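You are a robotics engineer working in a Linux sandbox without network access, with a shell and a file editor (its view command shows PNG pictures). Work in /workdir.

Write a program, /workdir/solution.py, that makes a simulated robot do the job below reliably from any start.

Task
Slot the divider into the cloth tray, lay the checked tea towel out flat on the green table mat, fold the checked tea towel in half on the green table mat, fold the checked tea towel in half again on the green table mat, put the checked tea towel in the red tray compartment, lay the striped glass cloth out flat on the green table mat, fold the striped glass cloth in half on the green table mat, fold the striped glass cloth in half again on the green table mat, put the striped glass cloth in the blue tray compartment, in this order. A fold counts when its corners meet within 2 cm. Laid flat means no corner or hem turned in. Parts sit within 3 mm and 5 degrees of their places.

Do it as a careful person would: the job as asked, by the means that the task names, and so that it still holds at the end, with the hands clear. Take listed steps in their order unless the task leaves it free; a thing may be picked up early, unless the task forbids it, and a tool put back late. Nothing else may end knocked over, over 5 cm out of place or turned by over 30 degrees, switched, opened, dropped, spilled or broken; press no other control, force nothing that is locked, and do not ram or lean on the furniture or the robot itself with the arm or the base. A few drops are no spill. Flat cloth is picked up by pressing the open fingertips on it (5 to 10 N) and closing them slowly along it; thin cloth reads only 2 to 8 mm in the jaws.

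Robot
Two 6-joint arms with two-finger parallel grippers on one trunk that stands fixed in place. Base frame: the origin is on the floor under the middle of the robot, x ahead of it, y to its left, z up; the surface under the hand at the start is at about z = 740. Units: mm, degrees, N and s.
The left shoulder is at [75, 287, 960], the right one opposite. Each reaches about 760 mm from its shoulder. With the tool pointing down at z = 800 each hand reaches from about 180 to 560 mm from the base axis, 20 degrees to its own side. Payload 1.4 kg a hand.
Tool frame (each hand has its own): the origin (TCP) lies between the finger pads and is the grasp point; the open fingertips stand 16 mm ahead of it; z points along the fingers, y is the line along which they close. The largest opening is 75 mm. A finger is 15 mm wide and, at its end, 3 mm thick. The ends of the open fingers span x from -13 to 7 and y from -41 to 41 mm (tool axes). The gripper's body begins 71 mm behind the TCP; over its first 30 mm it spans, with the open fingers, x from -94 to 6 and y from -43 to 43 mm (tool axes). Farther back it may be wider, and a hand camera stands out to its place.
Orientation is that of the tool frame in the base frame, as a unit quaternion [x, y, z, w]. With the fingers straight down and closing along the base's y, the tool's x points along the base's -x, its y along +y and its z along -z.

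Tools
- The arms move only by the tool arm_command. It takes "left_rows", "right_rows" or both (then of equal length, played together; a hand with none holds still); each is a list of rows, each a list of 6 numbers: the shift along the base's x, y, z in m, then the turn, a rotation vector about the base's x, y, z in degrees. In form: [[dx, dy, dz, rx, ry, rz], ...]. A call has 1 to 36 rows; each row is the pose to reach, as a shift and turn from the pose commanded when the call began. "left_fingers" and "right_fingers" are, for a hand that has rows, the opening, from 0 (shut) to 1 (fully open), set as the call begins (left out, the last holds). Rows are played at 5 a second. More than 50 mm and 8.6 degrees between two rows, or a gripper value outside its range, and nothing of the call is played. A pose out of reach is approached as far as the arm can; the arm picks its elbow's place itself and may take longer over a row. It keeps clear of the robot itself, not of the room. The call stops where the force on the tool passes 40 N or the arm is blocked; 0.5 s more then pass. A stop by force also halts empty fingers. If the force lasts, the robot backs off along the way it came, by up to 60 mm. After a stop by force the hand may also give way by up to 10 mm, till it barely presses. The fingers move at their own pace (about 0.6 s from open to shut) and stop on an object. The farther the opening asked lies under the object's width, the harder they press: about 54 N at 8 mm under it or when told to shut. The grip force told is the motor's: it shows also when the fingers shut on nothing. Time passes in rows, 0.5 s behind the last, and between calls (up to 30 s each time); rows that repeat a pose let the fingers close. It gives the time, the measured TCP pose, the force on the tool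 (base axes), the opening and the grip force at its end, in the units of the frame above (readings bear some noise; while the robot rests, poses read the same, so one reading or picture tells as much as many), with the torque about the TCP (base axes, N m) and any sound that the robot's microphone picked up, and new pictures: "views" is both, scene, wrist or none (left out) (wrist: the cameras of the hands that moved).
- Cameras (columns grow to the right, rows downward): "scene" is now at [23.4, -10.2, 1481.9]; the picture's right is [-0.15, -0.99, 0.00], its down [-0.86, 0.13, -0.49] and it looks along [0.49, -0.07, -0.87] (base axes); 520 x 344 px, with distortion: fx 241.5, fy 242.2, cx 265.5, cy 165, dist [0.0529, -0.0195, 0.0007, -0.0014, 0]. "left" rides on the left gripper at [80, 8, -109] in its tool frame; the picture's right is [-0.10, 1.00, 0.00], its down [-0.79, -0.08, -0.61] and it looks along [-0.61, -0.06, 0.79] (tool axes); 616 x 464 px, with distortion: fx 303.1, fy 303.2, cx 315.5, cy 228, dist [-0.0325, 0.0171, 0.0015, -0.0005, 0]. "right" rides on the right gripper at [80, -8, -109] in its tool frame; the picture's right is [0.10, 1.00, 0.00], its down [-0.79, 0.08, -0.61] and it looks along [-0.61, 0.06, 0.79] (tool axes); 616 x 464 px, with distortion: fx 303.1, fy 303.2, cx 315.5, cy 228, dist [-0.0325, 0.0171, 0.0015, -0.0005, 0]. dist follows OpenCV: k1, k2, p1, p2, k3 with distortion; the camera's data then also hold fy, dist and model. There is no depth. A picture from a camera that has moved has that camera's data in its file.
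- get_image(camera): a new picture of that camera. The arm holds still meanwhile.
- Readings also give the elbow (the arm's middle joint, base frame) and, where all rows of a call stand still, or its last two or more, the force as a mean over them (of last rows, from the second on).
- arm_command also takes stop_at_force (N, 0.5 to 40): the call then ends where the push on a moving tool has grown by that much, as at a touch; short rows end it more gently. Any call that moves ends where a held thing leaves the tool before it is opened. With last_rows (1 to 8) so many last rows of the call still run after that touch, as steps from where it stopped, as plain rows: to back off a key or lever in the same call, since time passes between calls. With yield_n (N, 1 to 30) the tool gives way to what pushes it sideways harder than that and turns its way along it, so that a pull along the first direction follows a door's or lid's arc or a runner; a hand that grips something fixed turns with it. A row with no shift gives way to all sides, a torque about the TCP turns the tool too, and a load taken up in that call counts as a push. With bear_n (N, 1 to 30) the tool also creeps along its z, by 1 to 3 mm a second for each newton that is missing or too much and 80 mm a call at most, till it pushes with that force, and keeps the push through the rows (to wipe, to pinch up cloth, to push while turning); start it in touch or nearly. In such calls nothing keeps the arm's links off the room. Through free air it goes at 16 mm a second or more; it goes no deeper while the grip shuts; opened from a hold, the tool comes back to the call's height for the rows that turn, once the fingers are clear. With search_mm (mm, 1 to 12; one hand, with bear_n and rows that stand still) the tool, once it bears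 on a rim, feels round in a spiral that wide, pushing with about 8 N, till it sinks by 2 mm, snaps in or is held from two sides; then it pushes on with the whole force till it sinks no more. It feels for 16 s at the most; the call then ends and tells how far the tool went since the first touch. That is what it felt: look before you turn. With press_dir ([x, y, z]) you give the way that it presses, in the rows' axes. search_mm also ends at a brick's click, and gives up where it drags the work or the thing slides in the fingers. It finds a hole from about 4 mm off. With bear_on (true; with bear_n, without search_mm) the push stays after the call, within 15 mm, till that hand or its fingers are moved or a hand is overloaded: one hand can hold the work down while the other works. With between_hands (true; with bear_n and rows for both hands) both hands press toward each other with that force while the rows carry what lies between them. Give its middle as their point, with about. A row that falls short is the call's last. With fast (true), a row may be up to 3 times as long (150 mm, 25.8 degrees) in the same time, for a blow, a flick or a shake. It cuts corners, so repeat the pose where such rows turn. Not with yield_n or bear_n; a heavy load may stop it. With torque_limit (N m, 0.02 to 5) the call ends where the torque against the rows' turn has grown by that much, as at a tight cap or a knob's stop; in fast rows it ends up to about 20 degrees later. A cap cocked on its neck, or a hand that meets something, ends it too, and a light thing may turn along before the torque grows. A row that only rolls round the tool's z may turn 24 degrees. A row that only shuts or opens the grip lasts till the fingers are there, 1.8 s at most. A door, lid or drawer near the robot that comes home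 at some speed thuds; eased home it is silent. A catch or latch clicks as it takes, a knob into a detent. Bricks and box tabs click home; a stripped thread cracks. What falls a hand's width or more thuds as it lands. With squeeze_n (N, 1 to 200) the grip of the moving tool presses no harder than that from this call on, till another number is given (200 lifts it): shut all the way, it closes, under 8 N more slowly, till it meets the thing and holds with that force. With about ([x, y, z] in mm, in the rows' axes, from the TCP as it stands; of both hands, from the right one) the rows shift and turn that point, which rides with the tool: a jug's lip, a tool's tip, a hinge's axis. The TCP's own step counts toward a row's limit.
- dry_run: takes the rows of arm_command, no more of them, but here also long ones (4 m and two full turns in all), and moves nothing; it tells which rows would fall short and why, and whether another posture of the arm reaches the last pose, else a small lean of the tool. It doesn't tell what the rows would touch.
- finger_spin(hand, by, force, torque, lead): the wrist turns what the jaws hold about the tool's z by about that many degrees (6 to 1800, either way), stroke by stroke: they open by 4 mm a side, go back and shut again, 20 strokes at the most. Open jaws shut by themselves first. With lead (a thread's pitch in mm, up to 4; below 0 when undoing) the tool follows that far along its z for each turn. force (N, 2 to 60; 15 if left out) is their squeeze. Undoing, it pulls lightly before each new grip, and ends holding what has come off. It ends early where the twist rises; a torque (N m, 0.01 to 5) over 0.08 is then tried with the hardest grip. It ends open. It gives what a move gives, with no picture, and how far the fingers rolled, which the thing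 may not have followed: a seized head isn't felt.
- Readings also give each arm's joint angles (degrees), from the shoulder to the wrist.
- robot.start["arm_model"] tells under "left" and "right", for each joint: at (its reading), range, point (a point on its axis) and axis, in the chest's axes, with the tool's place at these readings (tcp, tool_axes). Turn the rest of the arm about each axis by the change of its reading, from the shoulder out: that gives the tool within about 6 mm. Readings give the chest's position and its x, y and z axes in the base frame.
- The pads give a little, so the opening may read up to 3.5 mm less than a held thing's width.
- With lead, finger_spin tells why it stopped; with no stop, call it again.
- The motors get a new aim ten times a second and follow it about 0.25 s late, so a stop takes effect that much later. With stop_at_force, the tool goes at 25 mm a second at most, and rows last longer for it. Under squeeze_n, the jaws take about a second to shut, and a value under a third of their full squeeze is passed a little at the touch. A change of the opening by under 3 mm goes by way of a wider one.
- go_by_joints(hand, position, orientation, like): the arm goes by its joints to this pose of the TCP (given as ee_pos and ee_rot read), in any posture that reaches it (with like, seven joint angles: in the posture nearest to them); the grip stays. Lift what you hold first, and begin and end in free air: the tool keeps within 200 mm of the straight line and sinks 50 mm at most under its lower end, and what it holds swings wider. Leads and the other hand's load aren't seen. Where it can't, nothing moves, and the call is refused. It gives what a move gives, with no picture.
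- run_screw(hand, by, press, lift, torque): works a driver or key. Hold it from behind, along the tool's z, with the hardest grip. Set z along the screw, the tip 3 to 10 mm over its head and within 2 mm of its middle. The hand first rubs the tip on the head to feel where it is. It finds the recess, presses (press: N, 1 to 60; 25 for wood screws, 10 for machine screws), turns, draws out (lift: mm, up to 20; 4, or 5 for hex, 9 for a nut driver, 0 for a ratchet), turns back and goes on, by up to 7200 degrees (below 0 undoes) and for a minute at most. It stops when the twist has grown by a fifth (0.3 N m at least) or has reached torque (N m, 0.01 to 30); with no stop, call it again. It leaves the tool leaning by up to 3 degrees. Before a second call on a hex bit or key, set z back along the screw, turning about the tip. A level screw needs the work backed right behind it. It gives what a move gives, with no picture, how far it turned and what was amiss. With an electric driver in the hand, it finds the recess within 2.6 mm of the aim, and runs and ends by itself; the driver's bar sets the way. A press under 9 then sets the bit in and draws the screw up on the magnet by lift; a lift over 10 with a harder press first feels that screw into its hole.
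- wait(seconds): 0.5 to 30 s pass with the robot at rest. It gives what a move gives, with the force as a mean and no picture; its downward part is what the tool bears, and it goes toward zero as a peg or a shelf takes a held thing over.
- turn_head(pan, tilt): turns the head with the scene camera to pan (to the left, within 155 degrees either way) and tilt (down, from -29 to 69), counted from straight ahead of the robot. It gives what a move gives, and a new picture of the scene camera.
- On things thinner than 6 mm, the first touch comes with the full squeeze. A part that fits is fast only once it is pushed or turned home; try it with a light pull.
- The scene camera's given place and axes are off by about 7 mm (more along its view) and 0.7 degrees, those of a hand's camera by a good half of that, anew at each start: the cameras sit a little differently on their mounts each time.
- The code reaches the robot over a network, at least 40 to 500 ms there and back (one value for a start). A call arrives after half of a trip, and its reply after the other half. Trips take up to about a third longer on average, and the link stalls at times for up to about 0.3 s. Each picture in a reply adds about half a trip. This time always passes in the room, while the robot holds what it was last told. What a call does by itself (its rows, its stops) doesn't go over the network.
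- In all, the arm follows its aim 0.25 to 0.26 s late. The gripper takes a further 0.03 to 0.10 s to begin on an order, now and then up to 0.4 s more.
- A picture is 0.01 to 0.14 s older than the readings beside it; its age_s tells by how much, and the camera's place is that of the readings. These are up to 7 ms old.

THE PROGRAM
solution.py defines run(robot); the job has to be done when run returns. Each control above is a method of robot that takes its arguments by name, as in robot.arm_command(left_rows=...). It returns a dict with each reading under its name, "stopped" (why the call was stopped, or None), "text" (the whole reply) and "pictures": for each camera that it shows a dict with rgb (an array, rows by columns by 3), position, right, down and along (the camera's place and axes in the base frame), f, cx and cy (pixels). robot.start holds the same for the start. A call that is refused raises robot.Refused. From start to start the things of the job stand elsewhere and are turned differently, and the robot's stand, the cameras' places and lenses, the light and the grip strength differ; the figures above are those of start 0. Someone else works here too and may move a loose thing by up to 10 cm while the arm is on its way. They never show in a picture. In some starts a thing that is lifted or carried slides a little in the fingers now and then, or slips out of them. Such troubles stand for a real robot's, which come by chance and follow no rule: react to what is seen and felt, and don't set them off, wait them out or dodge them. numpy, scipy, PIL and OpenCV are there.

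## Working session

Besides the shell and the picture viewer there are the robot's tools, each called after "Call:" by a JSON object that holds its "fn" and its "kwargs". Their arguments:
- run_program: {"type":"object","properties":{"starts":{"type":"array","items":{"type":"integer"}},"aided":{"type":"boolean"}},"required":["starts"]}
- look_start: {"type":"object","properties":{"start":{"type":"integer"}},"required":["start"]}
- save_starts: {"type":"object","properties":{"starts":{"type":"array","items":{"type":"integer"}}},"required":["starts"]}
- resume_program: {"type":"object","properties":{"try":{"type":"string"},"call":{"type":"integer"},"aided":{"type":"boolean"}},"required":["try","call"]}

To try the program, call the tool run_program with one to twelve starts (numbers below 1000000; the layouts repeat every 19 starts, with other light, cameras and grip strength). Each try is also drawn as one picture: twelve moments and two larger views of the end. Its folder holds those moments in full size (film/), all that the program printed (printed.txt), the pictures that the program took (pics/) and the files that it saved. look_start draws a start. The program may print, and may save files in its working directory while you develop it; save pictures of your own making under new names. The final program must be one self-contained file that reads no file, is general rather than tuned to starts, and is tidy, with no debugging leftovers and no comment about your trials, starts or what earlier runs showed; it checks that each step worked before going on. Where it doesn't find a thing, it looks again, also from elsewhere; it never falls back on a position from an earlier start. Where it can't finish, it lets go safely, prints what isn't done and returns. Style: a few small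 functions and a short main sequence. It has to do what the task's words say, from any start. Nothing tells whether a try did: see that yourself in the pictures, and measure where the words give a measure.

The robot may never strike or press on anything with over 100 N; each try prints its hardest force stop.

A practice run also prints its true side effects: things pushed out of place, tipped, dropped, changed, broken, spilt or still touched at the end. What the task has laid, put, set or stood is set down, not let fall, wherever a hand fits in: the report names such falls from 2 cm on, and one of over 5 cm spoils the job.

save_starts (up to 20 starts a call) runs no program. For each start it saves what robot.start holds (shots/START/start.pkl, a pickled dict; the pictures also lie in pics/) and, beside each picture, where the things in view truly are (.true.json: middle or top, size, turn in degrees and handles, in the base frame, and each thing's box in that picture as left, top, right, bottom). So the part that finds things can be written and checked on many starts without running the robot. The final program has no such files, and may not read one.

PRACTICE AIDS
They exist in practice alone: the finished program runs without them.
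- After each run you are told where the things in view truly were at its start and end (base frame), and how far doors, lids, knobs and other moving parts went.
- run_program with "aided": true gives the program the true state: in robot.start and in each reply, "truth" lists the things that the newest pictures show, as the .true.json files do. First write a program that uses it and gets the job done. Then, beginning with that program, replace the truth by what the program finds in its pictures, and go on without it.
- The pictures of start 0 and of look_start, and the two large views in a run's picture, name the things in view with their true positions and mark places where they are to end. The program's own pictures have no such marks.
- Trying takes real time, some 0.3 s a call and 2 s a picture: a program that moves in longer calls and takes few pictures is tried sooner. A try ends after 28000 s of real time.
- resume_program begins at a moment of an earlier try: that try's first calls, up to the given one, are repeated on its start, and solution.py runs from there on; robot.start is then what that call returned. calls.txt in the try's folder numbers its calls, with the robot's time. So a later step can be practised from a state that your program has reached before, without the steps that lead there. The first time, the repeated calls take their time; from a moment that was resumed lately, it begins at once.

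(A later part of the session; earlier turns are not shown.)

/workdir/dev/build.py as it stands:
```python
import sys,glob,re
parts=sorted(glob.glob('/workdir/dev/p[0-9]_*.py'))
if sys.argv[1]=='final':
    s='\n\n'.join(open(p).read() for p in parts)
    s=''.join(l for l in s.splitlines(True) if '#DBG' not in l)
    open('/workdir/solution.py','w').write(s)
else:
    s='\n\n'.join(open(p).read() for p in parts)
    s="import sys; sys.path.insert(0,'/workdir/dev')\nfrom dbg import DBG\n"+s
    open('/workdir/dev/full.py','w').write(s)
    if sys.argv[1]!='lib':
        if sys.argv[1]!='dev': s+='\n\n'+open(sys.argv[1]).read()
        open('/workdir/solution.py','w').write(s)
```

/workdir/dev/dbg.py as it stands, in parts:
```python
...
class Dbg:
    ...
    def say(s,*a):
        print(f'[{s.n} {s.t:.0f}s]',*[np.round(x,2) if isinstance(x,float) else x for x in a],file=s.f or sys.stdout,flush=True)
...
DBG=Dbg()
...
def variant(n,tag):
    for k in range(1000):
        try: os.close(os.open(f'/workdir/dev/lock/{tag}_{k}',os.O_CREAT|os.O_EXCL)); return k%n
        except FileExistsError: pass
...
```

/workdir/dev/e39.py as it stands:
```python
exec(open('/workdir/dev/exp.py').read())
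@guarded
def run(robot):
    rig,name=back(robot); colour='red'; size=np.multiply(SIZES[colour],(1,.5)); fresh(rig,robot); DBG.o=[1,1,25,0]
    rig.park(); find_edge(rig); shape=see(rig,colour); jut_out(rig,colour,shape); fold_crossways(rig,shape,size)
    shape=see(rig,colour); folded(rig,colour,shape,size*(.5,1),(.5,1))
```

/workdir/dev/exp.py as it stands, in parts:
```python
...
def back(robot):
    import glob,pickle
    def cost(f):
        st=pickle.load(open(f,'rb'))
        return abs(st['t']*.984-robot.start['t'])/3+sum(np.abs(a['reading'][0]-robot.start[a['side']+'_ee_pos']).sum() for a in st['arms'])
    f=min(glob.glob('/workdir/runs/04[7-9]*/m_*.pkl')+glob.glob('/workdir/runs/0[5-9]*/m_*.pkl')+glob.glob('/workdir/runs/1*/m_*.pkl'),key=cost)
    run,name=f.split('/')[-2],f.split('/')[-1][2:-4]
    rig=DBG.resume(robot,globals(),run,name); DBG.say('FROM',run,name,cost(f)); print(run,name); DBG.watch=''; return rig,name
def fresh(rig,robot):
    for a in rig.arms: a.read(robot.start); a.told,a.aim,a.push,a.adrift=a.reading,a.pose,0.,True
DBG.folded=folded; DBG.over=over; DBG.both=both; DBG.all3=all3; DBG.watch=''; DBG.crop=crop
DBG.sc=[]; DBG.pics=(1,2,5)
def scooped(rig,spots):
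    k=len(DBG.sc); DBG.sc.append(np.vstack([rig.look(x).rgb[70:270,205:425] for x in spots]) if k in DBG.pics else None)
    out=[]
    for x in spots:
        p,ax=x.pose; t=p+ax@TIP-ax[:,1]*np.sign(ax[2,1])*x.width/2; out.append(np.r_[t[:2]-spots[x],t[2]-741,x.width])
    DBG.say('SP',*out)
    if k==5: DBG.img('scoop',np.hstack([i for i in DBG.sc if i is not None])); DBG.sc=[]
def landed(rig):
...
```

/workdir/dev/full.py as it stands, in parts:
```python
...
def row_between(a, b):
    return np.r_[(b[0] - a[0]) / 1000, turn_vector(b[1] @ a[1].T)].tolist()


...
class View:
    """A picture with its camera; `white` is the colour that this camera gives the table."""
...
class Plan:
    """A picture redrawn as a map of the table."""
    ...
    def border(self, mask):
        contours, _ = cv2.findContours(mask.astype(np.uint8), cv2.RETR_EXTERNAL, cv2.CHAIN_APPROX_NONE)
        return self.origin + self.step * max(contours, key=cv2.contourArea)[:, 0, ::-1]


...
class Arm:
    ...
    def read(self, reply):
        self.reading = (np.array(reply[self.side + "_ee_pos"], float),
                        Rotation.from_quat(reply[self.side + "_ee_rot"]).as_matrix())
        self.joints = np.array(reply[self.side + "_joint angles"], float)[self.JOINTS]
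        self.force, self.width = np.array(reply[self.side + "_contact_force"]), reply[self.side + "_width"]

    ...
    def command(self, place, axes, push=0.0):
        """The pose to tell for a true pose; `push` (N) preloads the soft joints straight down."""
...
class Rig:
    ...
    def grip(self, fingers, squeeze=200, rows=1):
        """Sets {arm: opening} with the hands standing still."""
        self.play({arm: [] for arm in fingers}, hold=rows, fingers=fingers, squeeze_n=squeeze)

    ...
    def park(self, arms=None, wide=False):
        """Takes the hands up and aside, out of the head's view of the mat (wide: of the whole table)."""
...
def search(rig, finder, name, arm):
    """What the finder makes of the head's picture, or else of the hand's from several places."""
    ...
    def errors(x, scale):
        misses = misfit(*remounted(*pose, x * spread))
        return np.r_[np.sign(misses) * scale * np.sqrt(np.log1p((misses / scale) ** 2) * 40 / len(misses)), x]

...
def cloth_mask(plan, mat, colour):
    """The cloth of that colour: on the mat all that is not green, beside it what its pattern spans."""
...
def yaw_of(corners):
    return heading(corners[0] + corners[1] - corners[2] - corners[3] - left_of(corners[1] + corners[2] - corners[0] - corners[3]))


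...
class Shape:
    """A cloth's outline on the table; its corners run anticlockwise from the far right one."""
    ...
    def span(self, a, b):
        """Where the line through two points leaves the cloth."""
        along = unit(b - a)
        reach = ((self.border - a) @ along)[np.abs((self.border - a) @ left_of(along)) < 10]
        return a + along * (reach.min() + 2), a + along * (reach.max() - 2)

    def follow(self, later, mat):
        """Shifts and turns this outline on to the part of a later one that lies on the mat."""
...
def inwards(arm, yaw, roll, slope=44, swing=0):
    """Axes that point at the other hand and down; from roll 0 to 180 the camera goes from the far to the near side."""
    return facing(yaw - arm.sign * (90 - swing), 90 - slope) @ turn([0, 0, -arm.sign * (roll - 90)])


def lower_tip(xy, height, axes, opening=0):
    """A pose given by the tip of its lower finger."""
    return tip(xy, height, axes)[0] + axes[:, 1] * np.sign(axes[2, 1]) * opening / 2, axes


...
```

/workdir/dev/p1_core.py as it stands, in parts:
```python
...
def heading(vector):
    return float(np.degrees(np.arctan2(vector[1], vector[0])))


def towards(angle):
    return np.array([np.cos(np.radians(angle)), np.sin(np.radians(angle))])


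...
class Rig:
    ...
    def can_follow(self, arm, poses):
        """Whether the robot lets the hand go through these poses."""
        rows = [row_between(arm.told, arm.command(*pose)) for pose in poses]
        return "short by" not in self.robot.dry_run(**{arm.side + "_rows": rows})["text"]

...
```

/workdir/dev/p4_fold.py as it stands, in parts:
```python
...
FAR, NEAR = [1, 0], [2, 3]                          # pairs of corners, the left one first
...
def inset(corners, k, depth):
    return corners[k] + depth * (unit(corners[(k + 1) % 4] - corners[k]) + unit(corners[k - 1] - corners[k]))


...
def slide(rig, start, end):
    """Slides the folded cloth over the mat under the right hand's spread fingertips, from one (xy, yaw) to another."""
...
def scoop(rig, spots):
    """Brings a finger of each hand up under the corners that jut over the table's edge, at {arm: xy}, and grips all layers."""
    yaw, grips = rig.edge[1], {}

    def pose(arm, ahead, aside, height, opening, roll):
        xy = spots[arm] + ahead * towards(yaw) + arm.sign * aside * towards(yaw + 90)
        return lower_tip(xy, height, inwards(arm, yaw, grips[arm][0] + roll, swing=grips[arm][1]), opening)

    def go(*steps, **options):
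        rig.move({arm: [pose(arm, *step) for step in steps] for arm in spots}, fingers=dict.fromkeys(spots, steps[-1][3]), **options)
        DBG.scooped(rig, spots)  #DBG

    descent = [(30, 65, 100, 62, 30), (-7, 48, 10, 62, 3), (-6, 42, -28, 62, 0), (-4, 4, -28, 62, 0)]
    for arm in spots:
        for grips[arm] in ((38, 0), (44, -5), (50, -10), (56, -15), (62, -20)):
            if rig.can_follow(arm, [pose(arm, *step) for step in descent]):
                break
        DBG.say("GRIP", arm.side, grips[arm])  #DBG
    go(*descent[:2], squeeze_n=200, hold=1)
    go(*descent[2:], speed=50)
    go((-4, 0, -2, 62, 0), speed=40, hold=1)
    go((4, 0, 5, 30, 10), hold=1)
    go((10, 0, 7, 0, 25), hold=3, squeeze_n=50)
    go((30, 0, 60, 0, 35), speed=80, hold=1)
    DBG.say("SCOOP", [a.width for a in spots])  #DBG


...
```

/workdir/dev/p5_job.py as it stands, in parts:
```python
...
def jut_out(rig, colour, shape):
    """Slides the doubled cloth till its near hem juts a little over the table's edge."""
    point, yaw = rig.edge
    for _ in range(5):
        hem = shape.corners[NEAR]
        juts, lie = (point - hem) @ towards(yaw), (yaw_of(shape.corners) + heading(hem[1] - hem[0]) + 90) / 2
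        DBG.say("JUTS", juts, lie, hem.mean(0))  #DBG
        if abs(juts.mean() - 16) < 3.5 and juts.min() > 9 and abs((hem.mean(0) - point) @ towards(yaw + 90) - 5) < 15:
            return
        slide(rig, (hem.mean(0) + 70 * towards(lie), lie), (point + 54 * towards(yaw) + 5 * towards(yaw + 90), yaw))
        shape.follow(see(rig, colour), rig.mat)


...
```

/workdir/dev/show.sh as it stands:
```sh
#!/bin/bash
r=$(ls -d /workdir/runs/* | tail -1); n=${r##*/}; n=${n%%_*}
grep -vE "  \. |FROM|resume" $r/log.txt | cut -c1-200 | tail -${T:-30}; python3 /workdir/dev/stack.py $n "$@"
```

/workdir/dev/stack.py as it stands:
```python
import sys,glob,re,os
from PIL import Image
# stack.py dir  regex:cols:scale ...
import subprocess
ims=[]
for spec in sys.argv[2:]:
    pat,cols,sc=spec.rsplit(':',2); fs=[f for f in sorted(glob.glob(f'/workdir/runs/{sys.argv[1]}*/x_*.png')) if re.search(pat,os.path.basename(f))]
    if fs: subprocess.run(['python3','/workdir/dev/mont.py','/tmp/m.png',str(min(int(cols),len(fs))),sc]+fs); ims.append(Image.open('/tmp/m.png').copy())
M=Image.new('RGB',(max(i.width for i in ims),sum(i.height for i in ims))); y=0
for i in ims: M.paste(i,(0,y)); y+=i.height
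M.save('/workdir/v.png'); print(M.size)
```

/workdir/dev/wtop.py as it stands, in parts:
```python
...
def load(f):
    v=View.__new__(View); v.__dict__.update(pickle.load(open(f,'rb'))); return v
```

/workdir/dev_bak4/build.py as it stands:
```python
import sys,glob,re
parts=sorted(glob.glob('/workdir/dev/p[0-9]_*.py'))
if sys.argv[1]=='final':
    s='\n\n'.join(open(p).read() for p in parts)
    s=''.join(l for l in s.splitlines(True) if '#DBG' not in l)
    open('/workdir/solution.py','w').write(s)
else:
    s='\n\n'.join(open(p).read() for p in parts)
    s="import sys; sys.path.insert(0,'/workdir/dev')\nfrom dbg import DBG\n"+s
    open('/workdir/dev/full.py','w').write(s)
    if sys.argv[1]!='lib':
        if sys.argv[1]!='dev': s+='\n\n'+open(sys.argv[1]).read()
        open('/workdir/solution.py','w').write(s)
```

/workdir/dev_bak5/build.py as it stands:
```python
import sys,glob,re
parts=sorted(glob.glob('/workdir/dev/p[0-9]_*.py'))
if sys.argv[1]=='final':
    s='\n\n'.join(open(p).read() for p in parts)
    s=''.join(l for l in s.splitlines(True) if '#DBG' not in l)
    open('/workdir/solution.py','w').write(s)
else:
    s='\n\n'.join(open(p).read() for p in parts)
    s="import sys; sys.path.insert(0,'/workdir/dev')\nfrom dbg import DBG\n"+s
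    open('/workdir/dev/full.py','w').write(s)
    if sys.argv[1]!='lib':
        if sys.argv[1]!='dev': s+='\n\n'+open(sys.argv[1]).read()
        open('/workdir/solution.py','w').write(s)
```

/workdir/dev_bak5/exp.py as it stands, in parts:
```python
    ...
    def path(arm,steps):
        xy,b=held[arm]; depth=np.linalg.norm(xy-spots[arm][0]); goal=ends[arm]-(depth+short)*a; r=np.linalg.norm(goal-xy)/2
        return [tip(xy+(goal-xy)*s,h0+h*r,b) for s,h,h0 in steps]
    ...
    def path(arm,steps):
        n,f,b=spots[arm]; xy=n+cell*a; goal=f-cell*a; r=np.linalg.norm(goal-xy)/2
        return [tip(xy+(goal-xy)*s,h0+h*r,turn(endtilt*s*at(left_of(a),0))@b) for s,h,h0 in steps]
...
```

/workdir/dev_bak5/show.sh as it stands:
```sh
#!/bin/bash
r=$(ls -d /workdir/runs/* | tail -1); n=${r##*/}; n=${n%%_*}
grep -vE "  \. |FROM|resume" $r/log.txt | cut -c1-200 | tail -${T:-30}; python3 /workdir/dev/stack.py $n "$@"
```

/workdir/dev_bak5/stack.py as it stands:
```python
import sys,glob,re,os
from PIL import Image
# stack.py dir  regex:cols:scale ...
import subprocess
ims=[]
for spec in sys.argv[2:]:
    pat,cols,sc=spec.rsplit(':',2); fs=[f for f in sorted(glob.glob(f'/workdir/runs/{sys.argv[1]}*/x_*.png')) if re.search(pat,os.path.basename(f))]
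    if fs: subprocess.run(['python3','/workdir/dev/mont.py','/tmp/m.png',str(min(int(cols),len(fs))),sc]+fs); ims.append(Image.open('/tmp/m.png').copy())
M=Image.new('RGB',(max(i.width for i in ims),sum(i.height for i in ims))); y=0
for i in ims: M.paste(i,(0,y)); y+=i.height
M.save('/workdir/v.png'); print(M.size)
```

Call:
{"fn": "resume_program", "kwargs": {"try": "061_start137", "call": 137}}

```text
start 137: the program ran to its end; ended at 307 s after 25 calls; force stops 0; side effects: none; picture: runs/075_start137/film.png
truly, at the start (base frame, mm): cloth tray middle [499.0, -427.0, 760.0], turned -89.0 degrees; tray divider middle [570.0, -261.0, 766.0], turned -1.0 degrees; checked tea towel middle [607.0, 301.0, 754.0]; green table mat top [575.0, -30.0, 741.0], turned -90.0 degrees; red tray compartment top [597.0, -425.0, 746.0], turned -89.0 degrees; striped glass cloth middle [398.0, 305.0, 750.0]; blue tray compartment top [401.0, -428.0, 746.0], turned -89.0 degrees; lemon curd jar middle [385.0, -660.0, 766.0], turned -90.0 degrees; plum jam jar middle [375.0, -755.0, 766.0], turned -90.0 degrees; shortbread box middle [505.0, -660.0, 756.0], turned 3.0 degrees; fudge box middle [490.0, -750.0, 755.0], turned -4.0 degrees
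truly, at the end (base frame, mm): cloth tray middle [499.0, -427.0, 760.0], turned -89.0 degrees; tray divider middle [498.0, -426.0, 772.0], turned -89.0 degrees; checked tea towel middle [400.0, -25.0, 743.0]; green table mat top [575.0, -30.0, 741.0], turned -90.0 degrees; red tray compartment top [597.0, -425.0, 746.0], turned -89.0 degrees; striped glass cloth middle [399.0, 304.0, 750.0]
061_start137 halfred
```

```bash
cd /workdir; T=24 dev/show.sh 'scoop|landed|quarter|corner:4:0.8'
```

```text
[158 297s] JUT 26.52 [271.8  39.4] [514.   41.2]
[158 297s] JUT 22.58 [ 272.3 -111.7] [ 504.3 -108.4]
[159 297s] GRIP left (38, 0)
[160 297s] GRIP right (38, 0)
[161 305s] SP [-5.  46.9 11.7 62. ] [ -5.8 -46.5  11.4  62. ]
[162 307s]     ! ["left hand out of reach, approached as far as the arm can: row 3 (row 3: the arm would meet the robot's body; short by 9.0 mm and 1.0 degrees)"]
[162 307s] CRASH ast):
  File "<string>", line 21, in g
  File "solution.py", line 1292, in run
    rig.park(); find_edge(rig); shape=see(rig,colour); jut_out(rig,colour,shape); fold_crossways(rig,shape,size)
                                                                                  ~~~~~~~~~~~~~~^^^^^^^^^^^^^^^^
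  File "solution.py", line 1118, in fold_crossways
    scoop(rig, starts)
    ~~~~~^^^^^^^^^^^^^
  File "solution.py", line 1093, in scoop
    go(*descent[2:], speed=50)
    ~~^^^^^^^^^^^^^^^^^^^^^^^^
  File "solution.py", line 1083, in go
    rig.move({arm: [pose(arm, *step) for step in steps] for arm in spots}, fingers=dict.fromkeys(spots, steps[-1][3]), **options)
    ~~~~~~~~^^^^^^^^^^^^^^^^^^^^^^^^^^^^^^^^^^^^^^^^^^^^^^^^^^^^^^^^^^^^^^^^^^^^^^^^^^^^^^^^^^^^^^^^^^^^^^^^^^^^^^^^^^^^^^^^^^^^^
  File "solution.py", line 446, in move
    raise Mishap(stop)
<run_path>.Mishap: out of reach
Traceback (most recent call last):
  File "/workdir/dev/stack.py", line 9, in <module>
    M=Image.new('RGB',(max(i.width for i in ims),sum(i.height for i in ims))); y=0
                       ~~~^^^^^^^^^^^^^^^^^^^^^^
ValueError: max() iterable argument is empty
```

View /workdir/v.png

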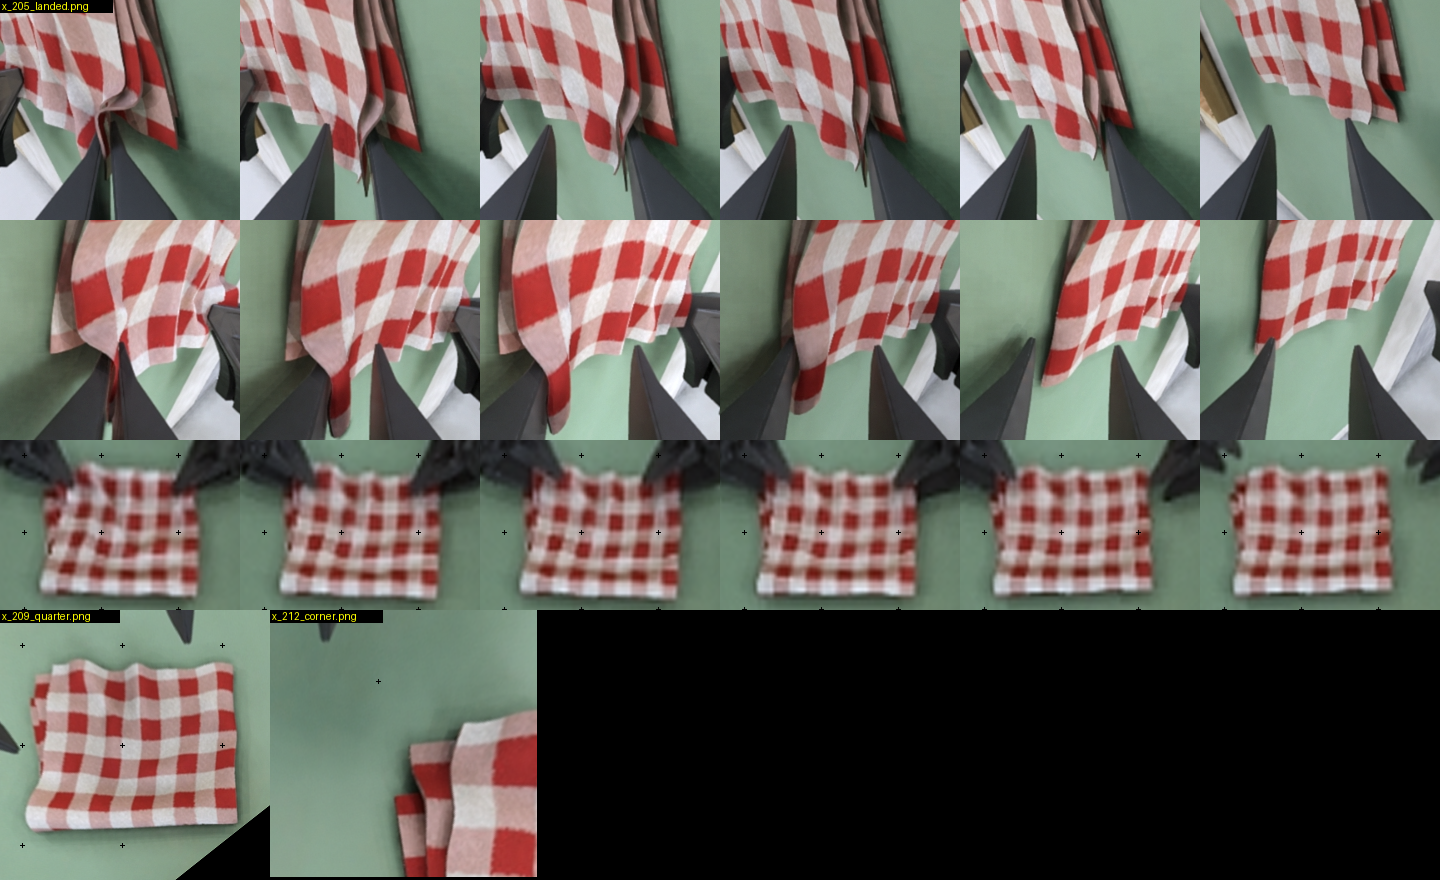

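```bash
cd /workdir; grep -vE "  \. |FROM|resume" runs/075*/log.txt | head -9 | cut -c1-250; grep -h "dry_run" -A1 runs/075*/calls.txt | cut -c1-700 | head -6; grep -h -iE "dry|would meet" runs/06[4-9]*/log.txt | cut -c1-330 | head -8
```

```text
[142 265s] TEDGE [19.5 19.5 20.  20.  20.  20.  20.  20.  20.5 20.5 20.5 20.5 20.5 21.  20.5 21.  21.  21.  21. ]
[142 265s] TEDGE 21.2 0.48 (array([272.1, -36.1]), np.float64(0.18959119803974822))
[144 270s] JUTS [-59.5 -65.5] 1.11 [334.7 -62. ]
[151 284s] JUTS [14.3  8.6] 1.04 [260.6 -33.9]
[158 297s] JUTS [14.7 10.9] 0.5 [259.3 -31.4]
[158 297s] JUT 26.52 [271.8  39.4] [514.   41.2]
[158 297s] JUT 22.58 [ 272.3 -111.7] [ 504.3 -108.4]
[159 297s] GRIP left (38, 0)
[160 297s] GRIP right (38, 0)
159 297.6 s dry_run
160 297.9 s dry_run
161 304.9 s arm_command
[157 293s]     ! ["left hand out of reach, approached as far as the arm can: row 13 (row 13: the arm would meet the robot's body; short by 5.0 mm and 0.0 degrees)"]
[163 298s]     ! ["left hand out of reach, approached as far as the arm can: row 1 (row 1: the arm would meet the robot's body; short by 7.0 mm and 0.0 degrees)"]
```

```bash
cd /workdir; cat > dev/e40.py <<'E'
exec(open('/workdir/dev/exp.py').read())
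@guarded
def run(robot):
    rig,name=back(robot); fresh(rig,robot); rig.park(); rig.grip(dict.fromkeys(rig.arms,62))
    def txt(arm,poses): return rig.robot.dry_run(**{arm.side+'_rows':[row_between(arm.told,arm.command(*p)) for p in poses]})['text']
    DBG.say(txt(rig.left,[lower_tip((x,80),-28,inwards(rig.left,0,38),62) for x in (330,280,270,260,250,240)])[:900])
    for arm,ys in ((rig.left,(85,40,10)),(rig.right,(-60,))):
      DBG.say(arm.side,arm.errors[9:12])
      for y in ys:
        out=[]
        for th,psi,e in ((38,0,44),(46,0,44),(56,0,44),(46,-8,44),(56,-15,44),(38,0,52),(30,0,44),(38,8,44)):
            xs=np.r_[330,np.arange(290,235,-2)]
            t=txt(arm,[lower_tip((x,y),-28,inwards(arm,0,th,e,psi),62) for x in xs])
            m=re.search(r'row (\d+)',t); out.append(f"{th},{psi},{e}:"+(f"{xs[int(m[1])-1]}{'B' if 'body' in t else 'J'}" if m else 'ok'))
        DBG.say(y,*out)
E
python3 dev/build.py dev/e40.py; python3 - <<'E'
import sys,pickle,cv2,numpy as np; sys.path.insert(0,'dev')
from full import *
import glob
f=sorted(glob.glob('runs/075*/v_*scene.pkl'))[0]; d=pickle.load(open(f,'rb')); v=View.__new__(View); v.__dict__.update(d)
p=Plan(v); s=Shape(p,cloth_mask(p,d['mat'],'red'),d['mat']); print(f,s.corners,s.border.min(0),s.border.max(0),d['mat'])
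for y in range(-160,50,20): print(y,[round(q[0]) for q in s.span(np.array([400.,y]),np.array([401.,y]))],end=' ')
E
```

```text
runs/075_start137/v_144_scene.pkl [[ 628.9 -159. ]
 [ 636.    42. ]
 [ 331.3   42. ]
 [ 338.  -166. ]] [ 318. -166.] [642.  44.] [[ 852.2 -259. ]
 [ 854.4  181. ]
 [ 294.4  183.8]
 [ 292.2 -256.2]]
-160 [328, 626] -140 [326, 628] -120 [326, 628] -100 [326, 628] -80 [326, 628] -60 [324, 632] -40 [324, 634] -20 [320, 636] 0 [320, 638] 20 [322, 640] 40 [330, 640] 
```

Call:
{"fn": "resume_program", "kwargs": {"try": "061_start137", "call": 137}}

```text
start 137: the program ran to its end; ended at 279 s after 37 calls; force stops 0; side effects: none; picture: runs/076_start137/film.png
truly, at the start (base frame, mm): cloth tray middle [499.0, -427.0, 760.0], turned -89.0 degrees; tray divider middle [570.0, -261.0, 766.0], turned -1.0 degrees; checked tea towel middle [607.0, 301.0, 754.0]; green table mat top [575.0, -30.0, 741.0], turned -90.0 degrees; red tray compartment top [597.0, -425.0, 746.0], turned -89.0 degrees; striped glass cloth middle [398.0, 305.0, 750.0]; blue tray compartment top [401.0, -428.0, 746.0], turned -89.0 degrees; lemon curd jar middle [385.0, -660.0, 766.0], turned -90.0 degrees; plum jam jar middle [375.0, -755.0, 766.0], turned -90.0 degrees; shortbread box middle [505.0, -660.0, 756.0], turned 3.0 degrees; fudge box middle [490.0, -750.0, 755.0], turned -4.0 degrees
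truly, at the end (base frame, mm): cloth tray middle [499.0, -427.0, 760.0], turned -89.0 degrees; tray divider middle [498.0, -426.0, 772.0], turned -89.0 degrees; checked tea towel middle [477.0, -54.0, 744.0]; green table mat top [575.0, -30.0, 741.0], turned -90.0 degrees; red tray compartment top [597.0, -425.0, 746.0], turned -89.0 degrees; striped glass cloth middle [399.0, 304.0, 750.0]; blue tray compartment top [401.0, -428.0, 746.0], turned -89.0 degrees; lemon curd jar middle [385.0, -660.0, 766.0], turned -90.0 degrees; shortbread box middle [505.0, -660.0, 756.0], turned 3.0 degrees
061_start137 halfred
```

```bash
cd /workdir; grep -vE "  \. |FROM|resume" runs/076*/log.txt | cut -c1-900
```

```text
[142 262s] left hand would fall short: row 4, 5, 6 (row 4: the arm would meet the robot's body; short by 8.0 mm and 0.0 degrees; no clear posture reaches the last pose from here)
[142 262s] left [14.5 -9.3 -2.3]
[150 262s] 85 38,0,44:262B 46,0,44:256B 56,0,44:246B 46,-8,44:252B 56,-15,44:240B 38,0,52:262B 30,0,44:268B 38,8,44:266B
[158 262s] 40 38,0,44:264B 46,0,44:256B 56,0,44:246B 46,-8,44:252B 56,-15,44:242B 38,0,52:264B 30,0,44:268B 38,8,44:268B
[166 262s] 10 38,0,44:264B 46,0,44:256B 56,0,44:246B 46,-8,44:254B 56,-15,44:242B 38,0,52:264B 30,0,44:270B 38,8,44:268B
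[166 262s] right [-9.8 -8.5 -1.9]
[174 262s] -60 38,0,44:250B 46,0,44:244B 56,0,44:ok 46,-8,44:240B 56,-15,44:ok 38,0,52:250B 30,0,44:252B 38,8,44:254B
```

```bash
cd /workdir; python3 - <<'E'
p='dev/p4_fold.py'; s=open(p).read()
old=s[s.index("    descent = [(30, 65"):s.index("    go((4, 0, 5, 30, 10), hold=1)")]
new='''    for arm in spots:
        for grips[arm] in ((40, 0), (46, 0), (52, -5), (58, -12)):
            if rig.can_follow(arm, [pose(arm, 30, 65, 100, 62, 30), pose(arm, -12, 45, -10, 62, 0), pose(arm, -8, 0, -10, 52, 0)]):
                break
        DBG.say("GRIP", arm.side, grips[arm])  #DBG
    go((30, 65, 100, 72, 30), (-8, 48, 10, 72, 3), squeeze_n=200, hold=1)
    go((-7, 40, -27, 72, 0), (-4, 4, -27, 72, 0), speed=50)
    go((-4, 2, -14, 62, 0), speed=40)
    go((-3, 0, -2, 52, 0), speed=40)
'''
s=s.replace(old,new); open(p,'w').write(s)
p='dev/p5_job.py'; s=open(p).read()
old=s[s.index("        hem = shape.corners[NEAR]"):s.index("        shape.follow(")]
new='''        lie = yaw_of(shape.corners)
        hem = np.array([shape.span(xy := inset(shape.corners, k, 25), xy + towards(lie))[0] for k in NEAR])
        juts, lie = (point - hem) @ towards(yaw), (lie + heading(hem[1] - hem[0]) + 90) / 2
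        DBG.say("JUTS", juts, lie, hem.mean(0))  #DBG
        if abs(juts.mean() - 22) < 3.5 and abs(lie - yaw) < 3 and abs((hem.mean(0) - point) @ towards(yaw + 90) - 5) < 15:
            return
        slide(rig, (hem.mean(0) + 70 * towards(lie), lie), (point + 46 * towards(yaw) + 5 * towards(yaw + 90), yaw))
'''
s=s.replace(old,new); open(p,'w').write(s)
s=open('dev/exp.py').read().replace("DBG.pics=(1,2,5)","DBG.pics=(1,3,6)").replace("if k==5:","if k==6:"); open('dev/exp.py','w').write(s)
s=open('dev/e39.py').read().replace("25,0]","17,0]")
s+='''    rig.grip(dict.fromkeys(rig.arms,72))
    for gap in (130,110,100,90,80):
        DBG.say(gap,rig.robot.dry_run(**{a.side+'_rows':[row_between(a.told,a.command(*lower_tip((270,-25+a.sign*g/2),z,inwards(a,0,46),72))) for g,z in ((300,100),(200,-27),(gap,-27))] for a in rig.arms})['text'][:150])
'''
open('dev/e39.py','w').write(s)
E
python3 dev/build.py dev/e39.py
```

```text
(no output)
```

Call:
{"fn": "resume_program", "kwargs": {"try": "061_start137", "call": 137}}

```text
start 137: the program ran to its end; ended at 336 s after 50 calls; force stops 0; side effects: none; picture: runs/077_start137/film.png
truly, at the start (base frame, mm): cloth tray middle [499.0, -427.0, 760.0], turned -89.0 degrees; tray divider middle [570.0, -261.0, 766.0], turned -1.0 degrees; checked tea towel middle [607.0, 301.0, 754.0]; green table mat top [575.0, -30.0, 741.0], turned -90.0 degrees; red tray compartment top [597.0, -425.0, 746.0], turned -89.0 degrees; striped glass cloth middle [398.0, 305.0, 750.0]; blue tray compartment top [401.0, -428.0, 746.0], turned -89.0 degrees; lemon curd jar middle [385.0, -660.0, 766.0], turned -90.0 degrees; plum jam jar middle [375.0, -755.0, 766.0], turned -90.0 degrees; shortbread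 box middle [505.0, -660.0, 756.0], turned 3.0 degrees; fudge box middle [490.0, -750.0, 755.0], turned -4.0 degrees
truly, at the end (base frame, mm): cloth tray middle [499.0, -427.0, 760.0], turned -89.0 degrees; tray divider middle [498.0, -426.0, 772.0], turned -89.0 degrees; checked tea towel middle [479.0, -23.0, 746.0]; green table mat top [575.0, -30.0, 741.0], turned -90.0 degrees; red tray compartment top [597.0, -425.0, 746.0], turned -89.0 degrees; striped glass cloth middle [399.0, 304.0, 750.0]; blue tray compartment top [401.0, -428.0, 746.0], turned -89.0 degrees; lemon curd jar middle [385.0, -660.0, 766.0], turned -90.0 degrees; shortbread box middle [505.0, -660.0, 756.0], turned 3.0 degrees
061_start137 halfred
```

```bash
cd /workdir; rm v.png; T=24 dev/show.sh 'scoop|landed|quarter|corner:4:0.8'
```

```text
[142 265s] TEDGE [19.5 19.5 19.5 19.5 19.5 20.  20.  20.  20.  20.  20.5 20.5 20.5 20.5 20.5 21.  21.  20.5 21. ]
[142 265s] TEDGE 21.08 0.51 (array([272.2, -36.1]), np.float64(0.22477281703901175))
[144 270s] JUTS [-50.  -53.4] 0.79 [324.  -61.5]
[151 284s] JUTS [21.4 16.9] 1.18 [253.1 -33.9]
[151 284s] JUT 23.37 [271.9  36.8] [528.2  43.1]
[151 284s] JUT 16.91 [ 272.5 -114.2] [ 525.7 -108.9]
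[153 284s] GRIP left (46, 0)
[154 284s] GRIP right (40, 0)
[155 292s] SP [-6.7 47.5 10.8 72. ] [ -6.6 -46.9  11.4  70.2]
[158 295s] SP [ -4.4   4.6 -26.1  72. ] [ -4.4  -3.7 -26.   70.2]
[159 297s] SP [ -3.4   1.9 -14.2  62.1] [ -3.5  -2.  -14.4  61.7]
[162 298s] SP [-2.  -0.8 -2.2 52. ] [-1.8  0.4 -2.2 51.9]
[163 300s] SP [ 2.2  1.4  3.4 30.1] [ 2.6 -0.8  4.2 29.9]
[164 302s] SP [10.1 -2.8  9.2  2.7] [9.5 2.  7.5 2.7]
[167 304s] SP [28.7  0.3 58.8  2.7] [27.9  1.3 59.3  2.7]
[167 304s] SCOOP [2.7, 2.7]
[168 310s] LAND [-0.6 -4.6  2.1] 2.7 [-0.6  5.2  3.7] 2.7
[174 317s] FOLD quarter area 1.08 [1.6 1.2 1.3 1.3] out [5.3 6. ] [196.  153.1 214.3 153.6] [482.3 -31.4] 0.45
[181 333s] MARK quarterred call 181 real 162
[183 334s] 130 every row is in reach
[184 334s] 110 every row is in reach
[185 334s] 100 every row is in reach
[186 334s] 90 every row is in reach
[187 334s] 80 every row is in reach
(2112, 320)
```

View /workdir/v.png

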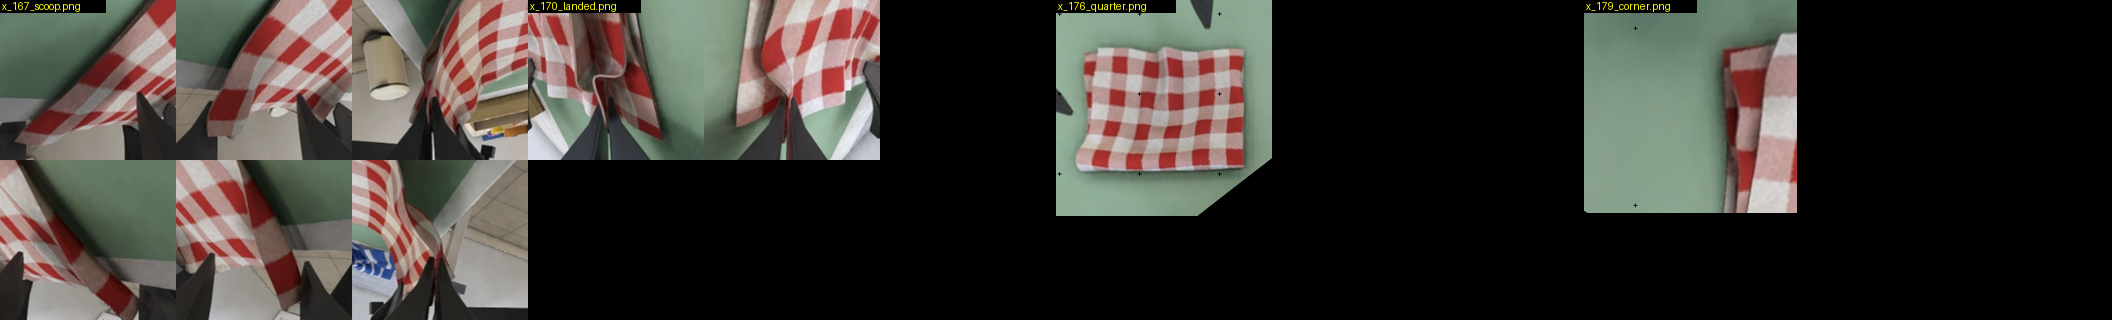

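```bash
cd /workdir; cat > dev/e41.py <<'E'
exec(open('/workdir/dev/exp.py').read())
_run=run
@guarded
def run(robot):
    V=DBG.variant(12,'v'); DBG.yaw1=-15; o=(-2,-5,-8)[V%3]; DBG.o=[o,o,19,2]
    w=DBG.wrap
    def wrap(r): p=w(r); DBG.say('VARIANT',V); DBG.say('TAG',o); return p
    DBG.wrap=wrap; _run(robot)
E
python3 dev/build.py dev/e41.py
```

```text
(no output)
```

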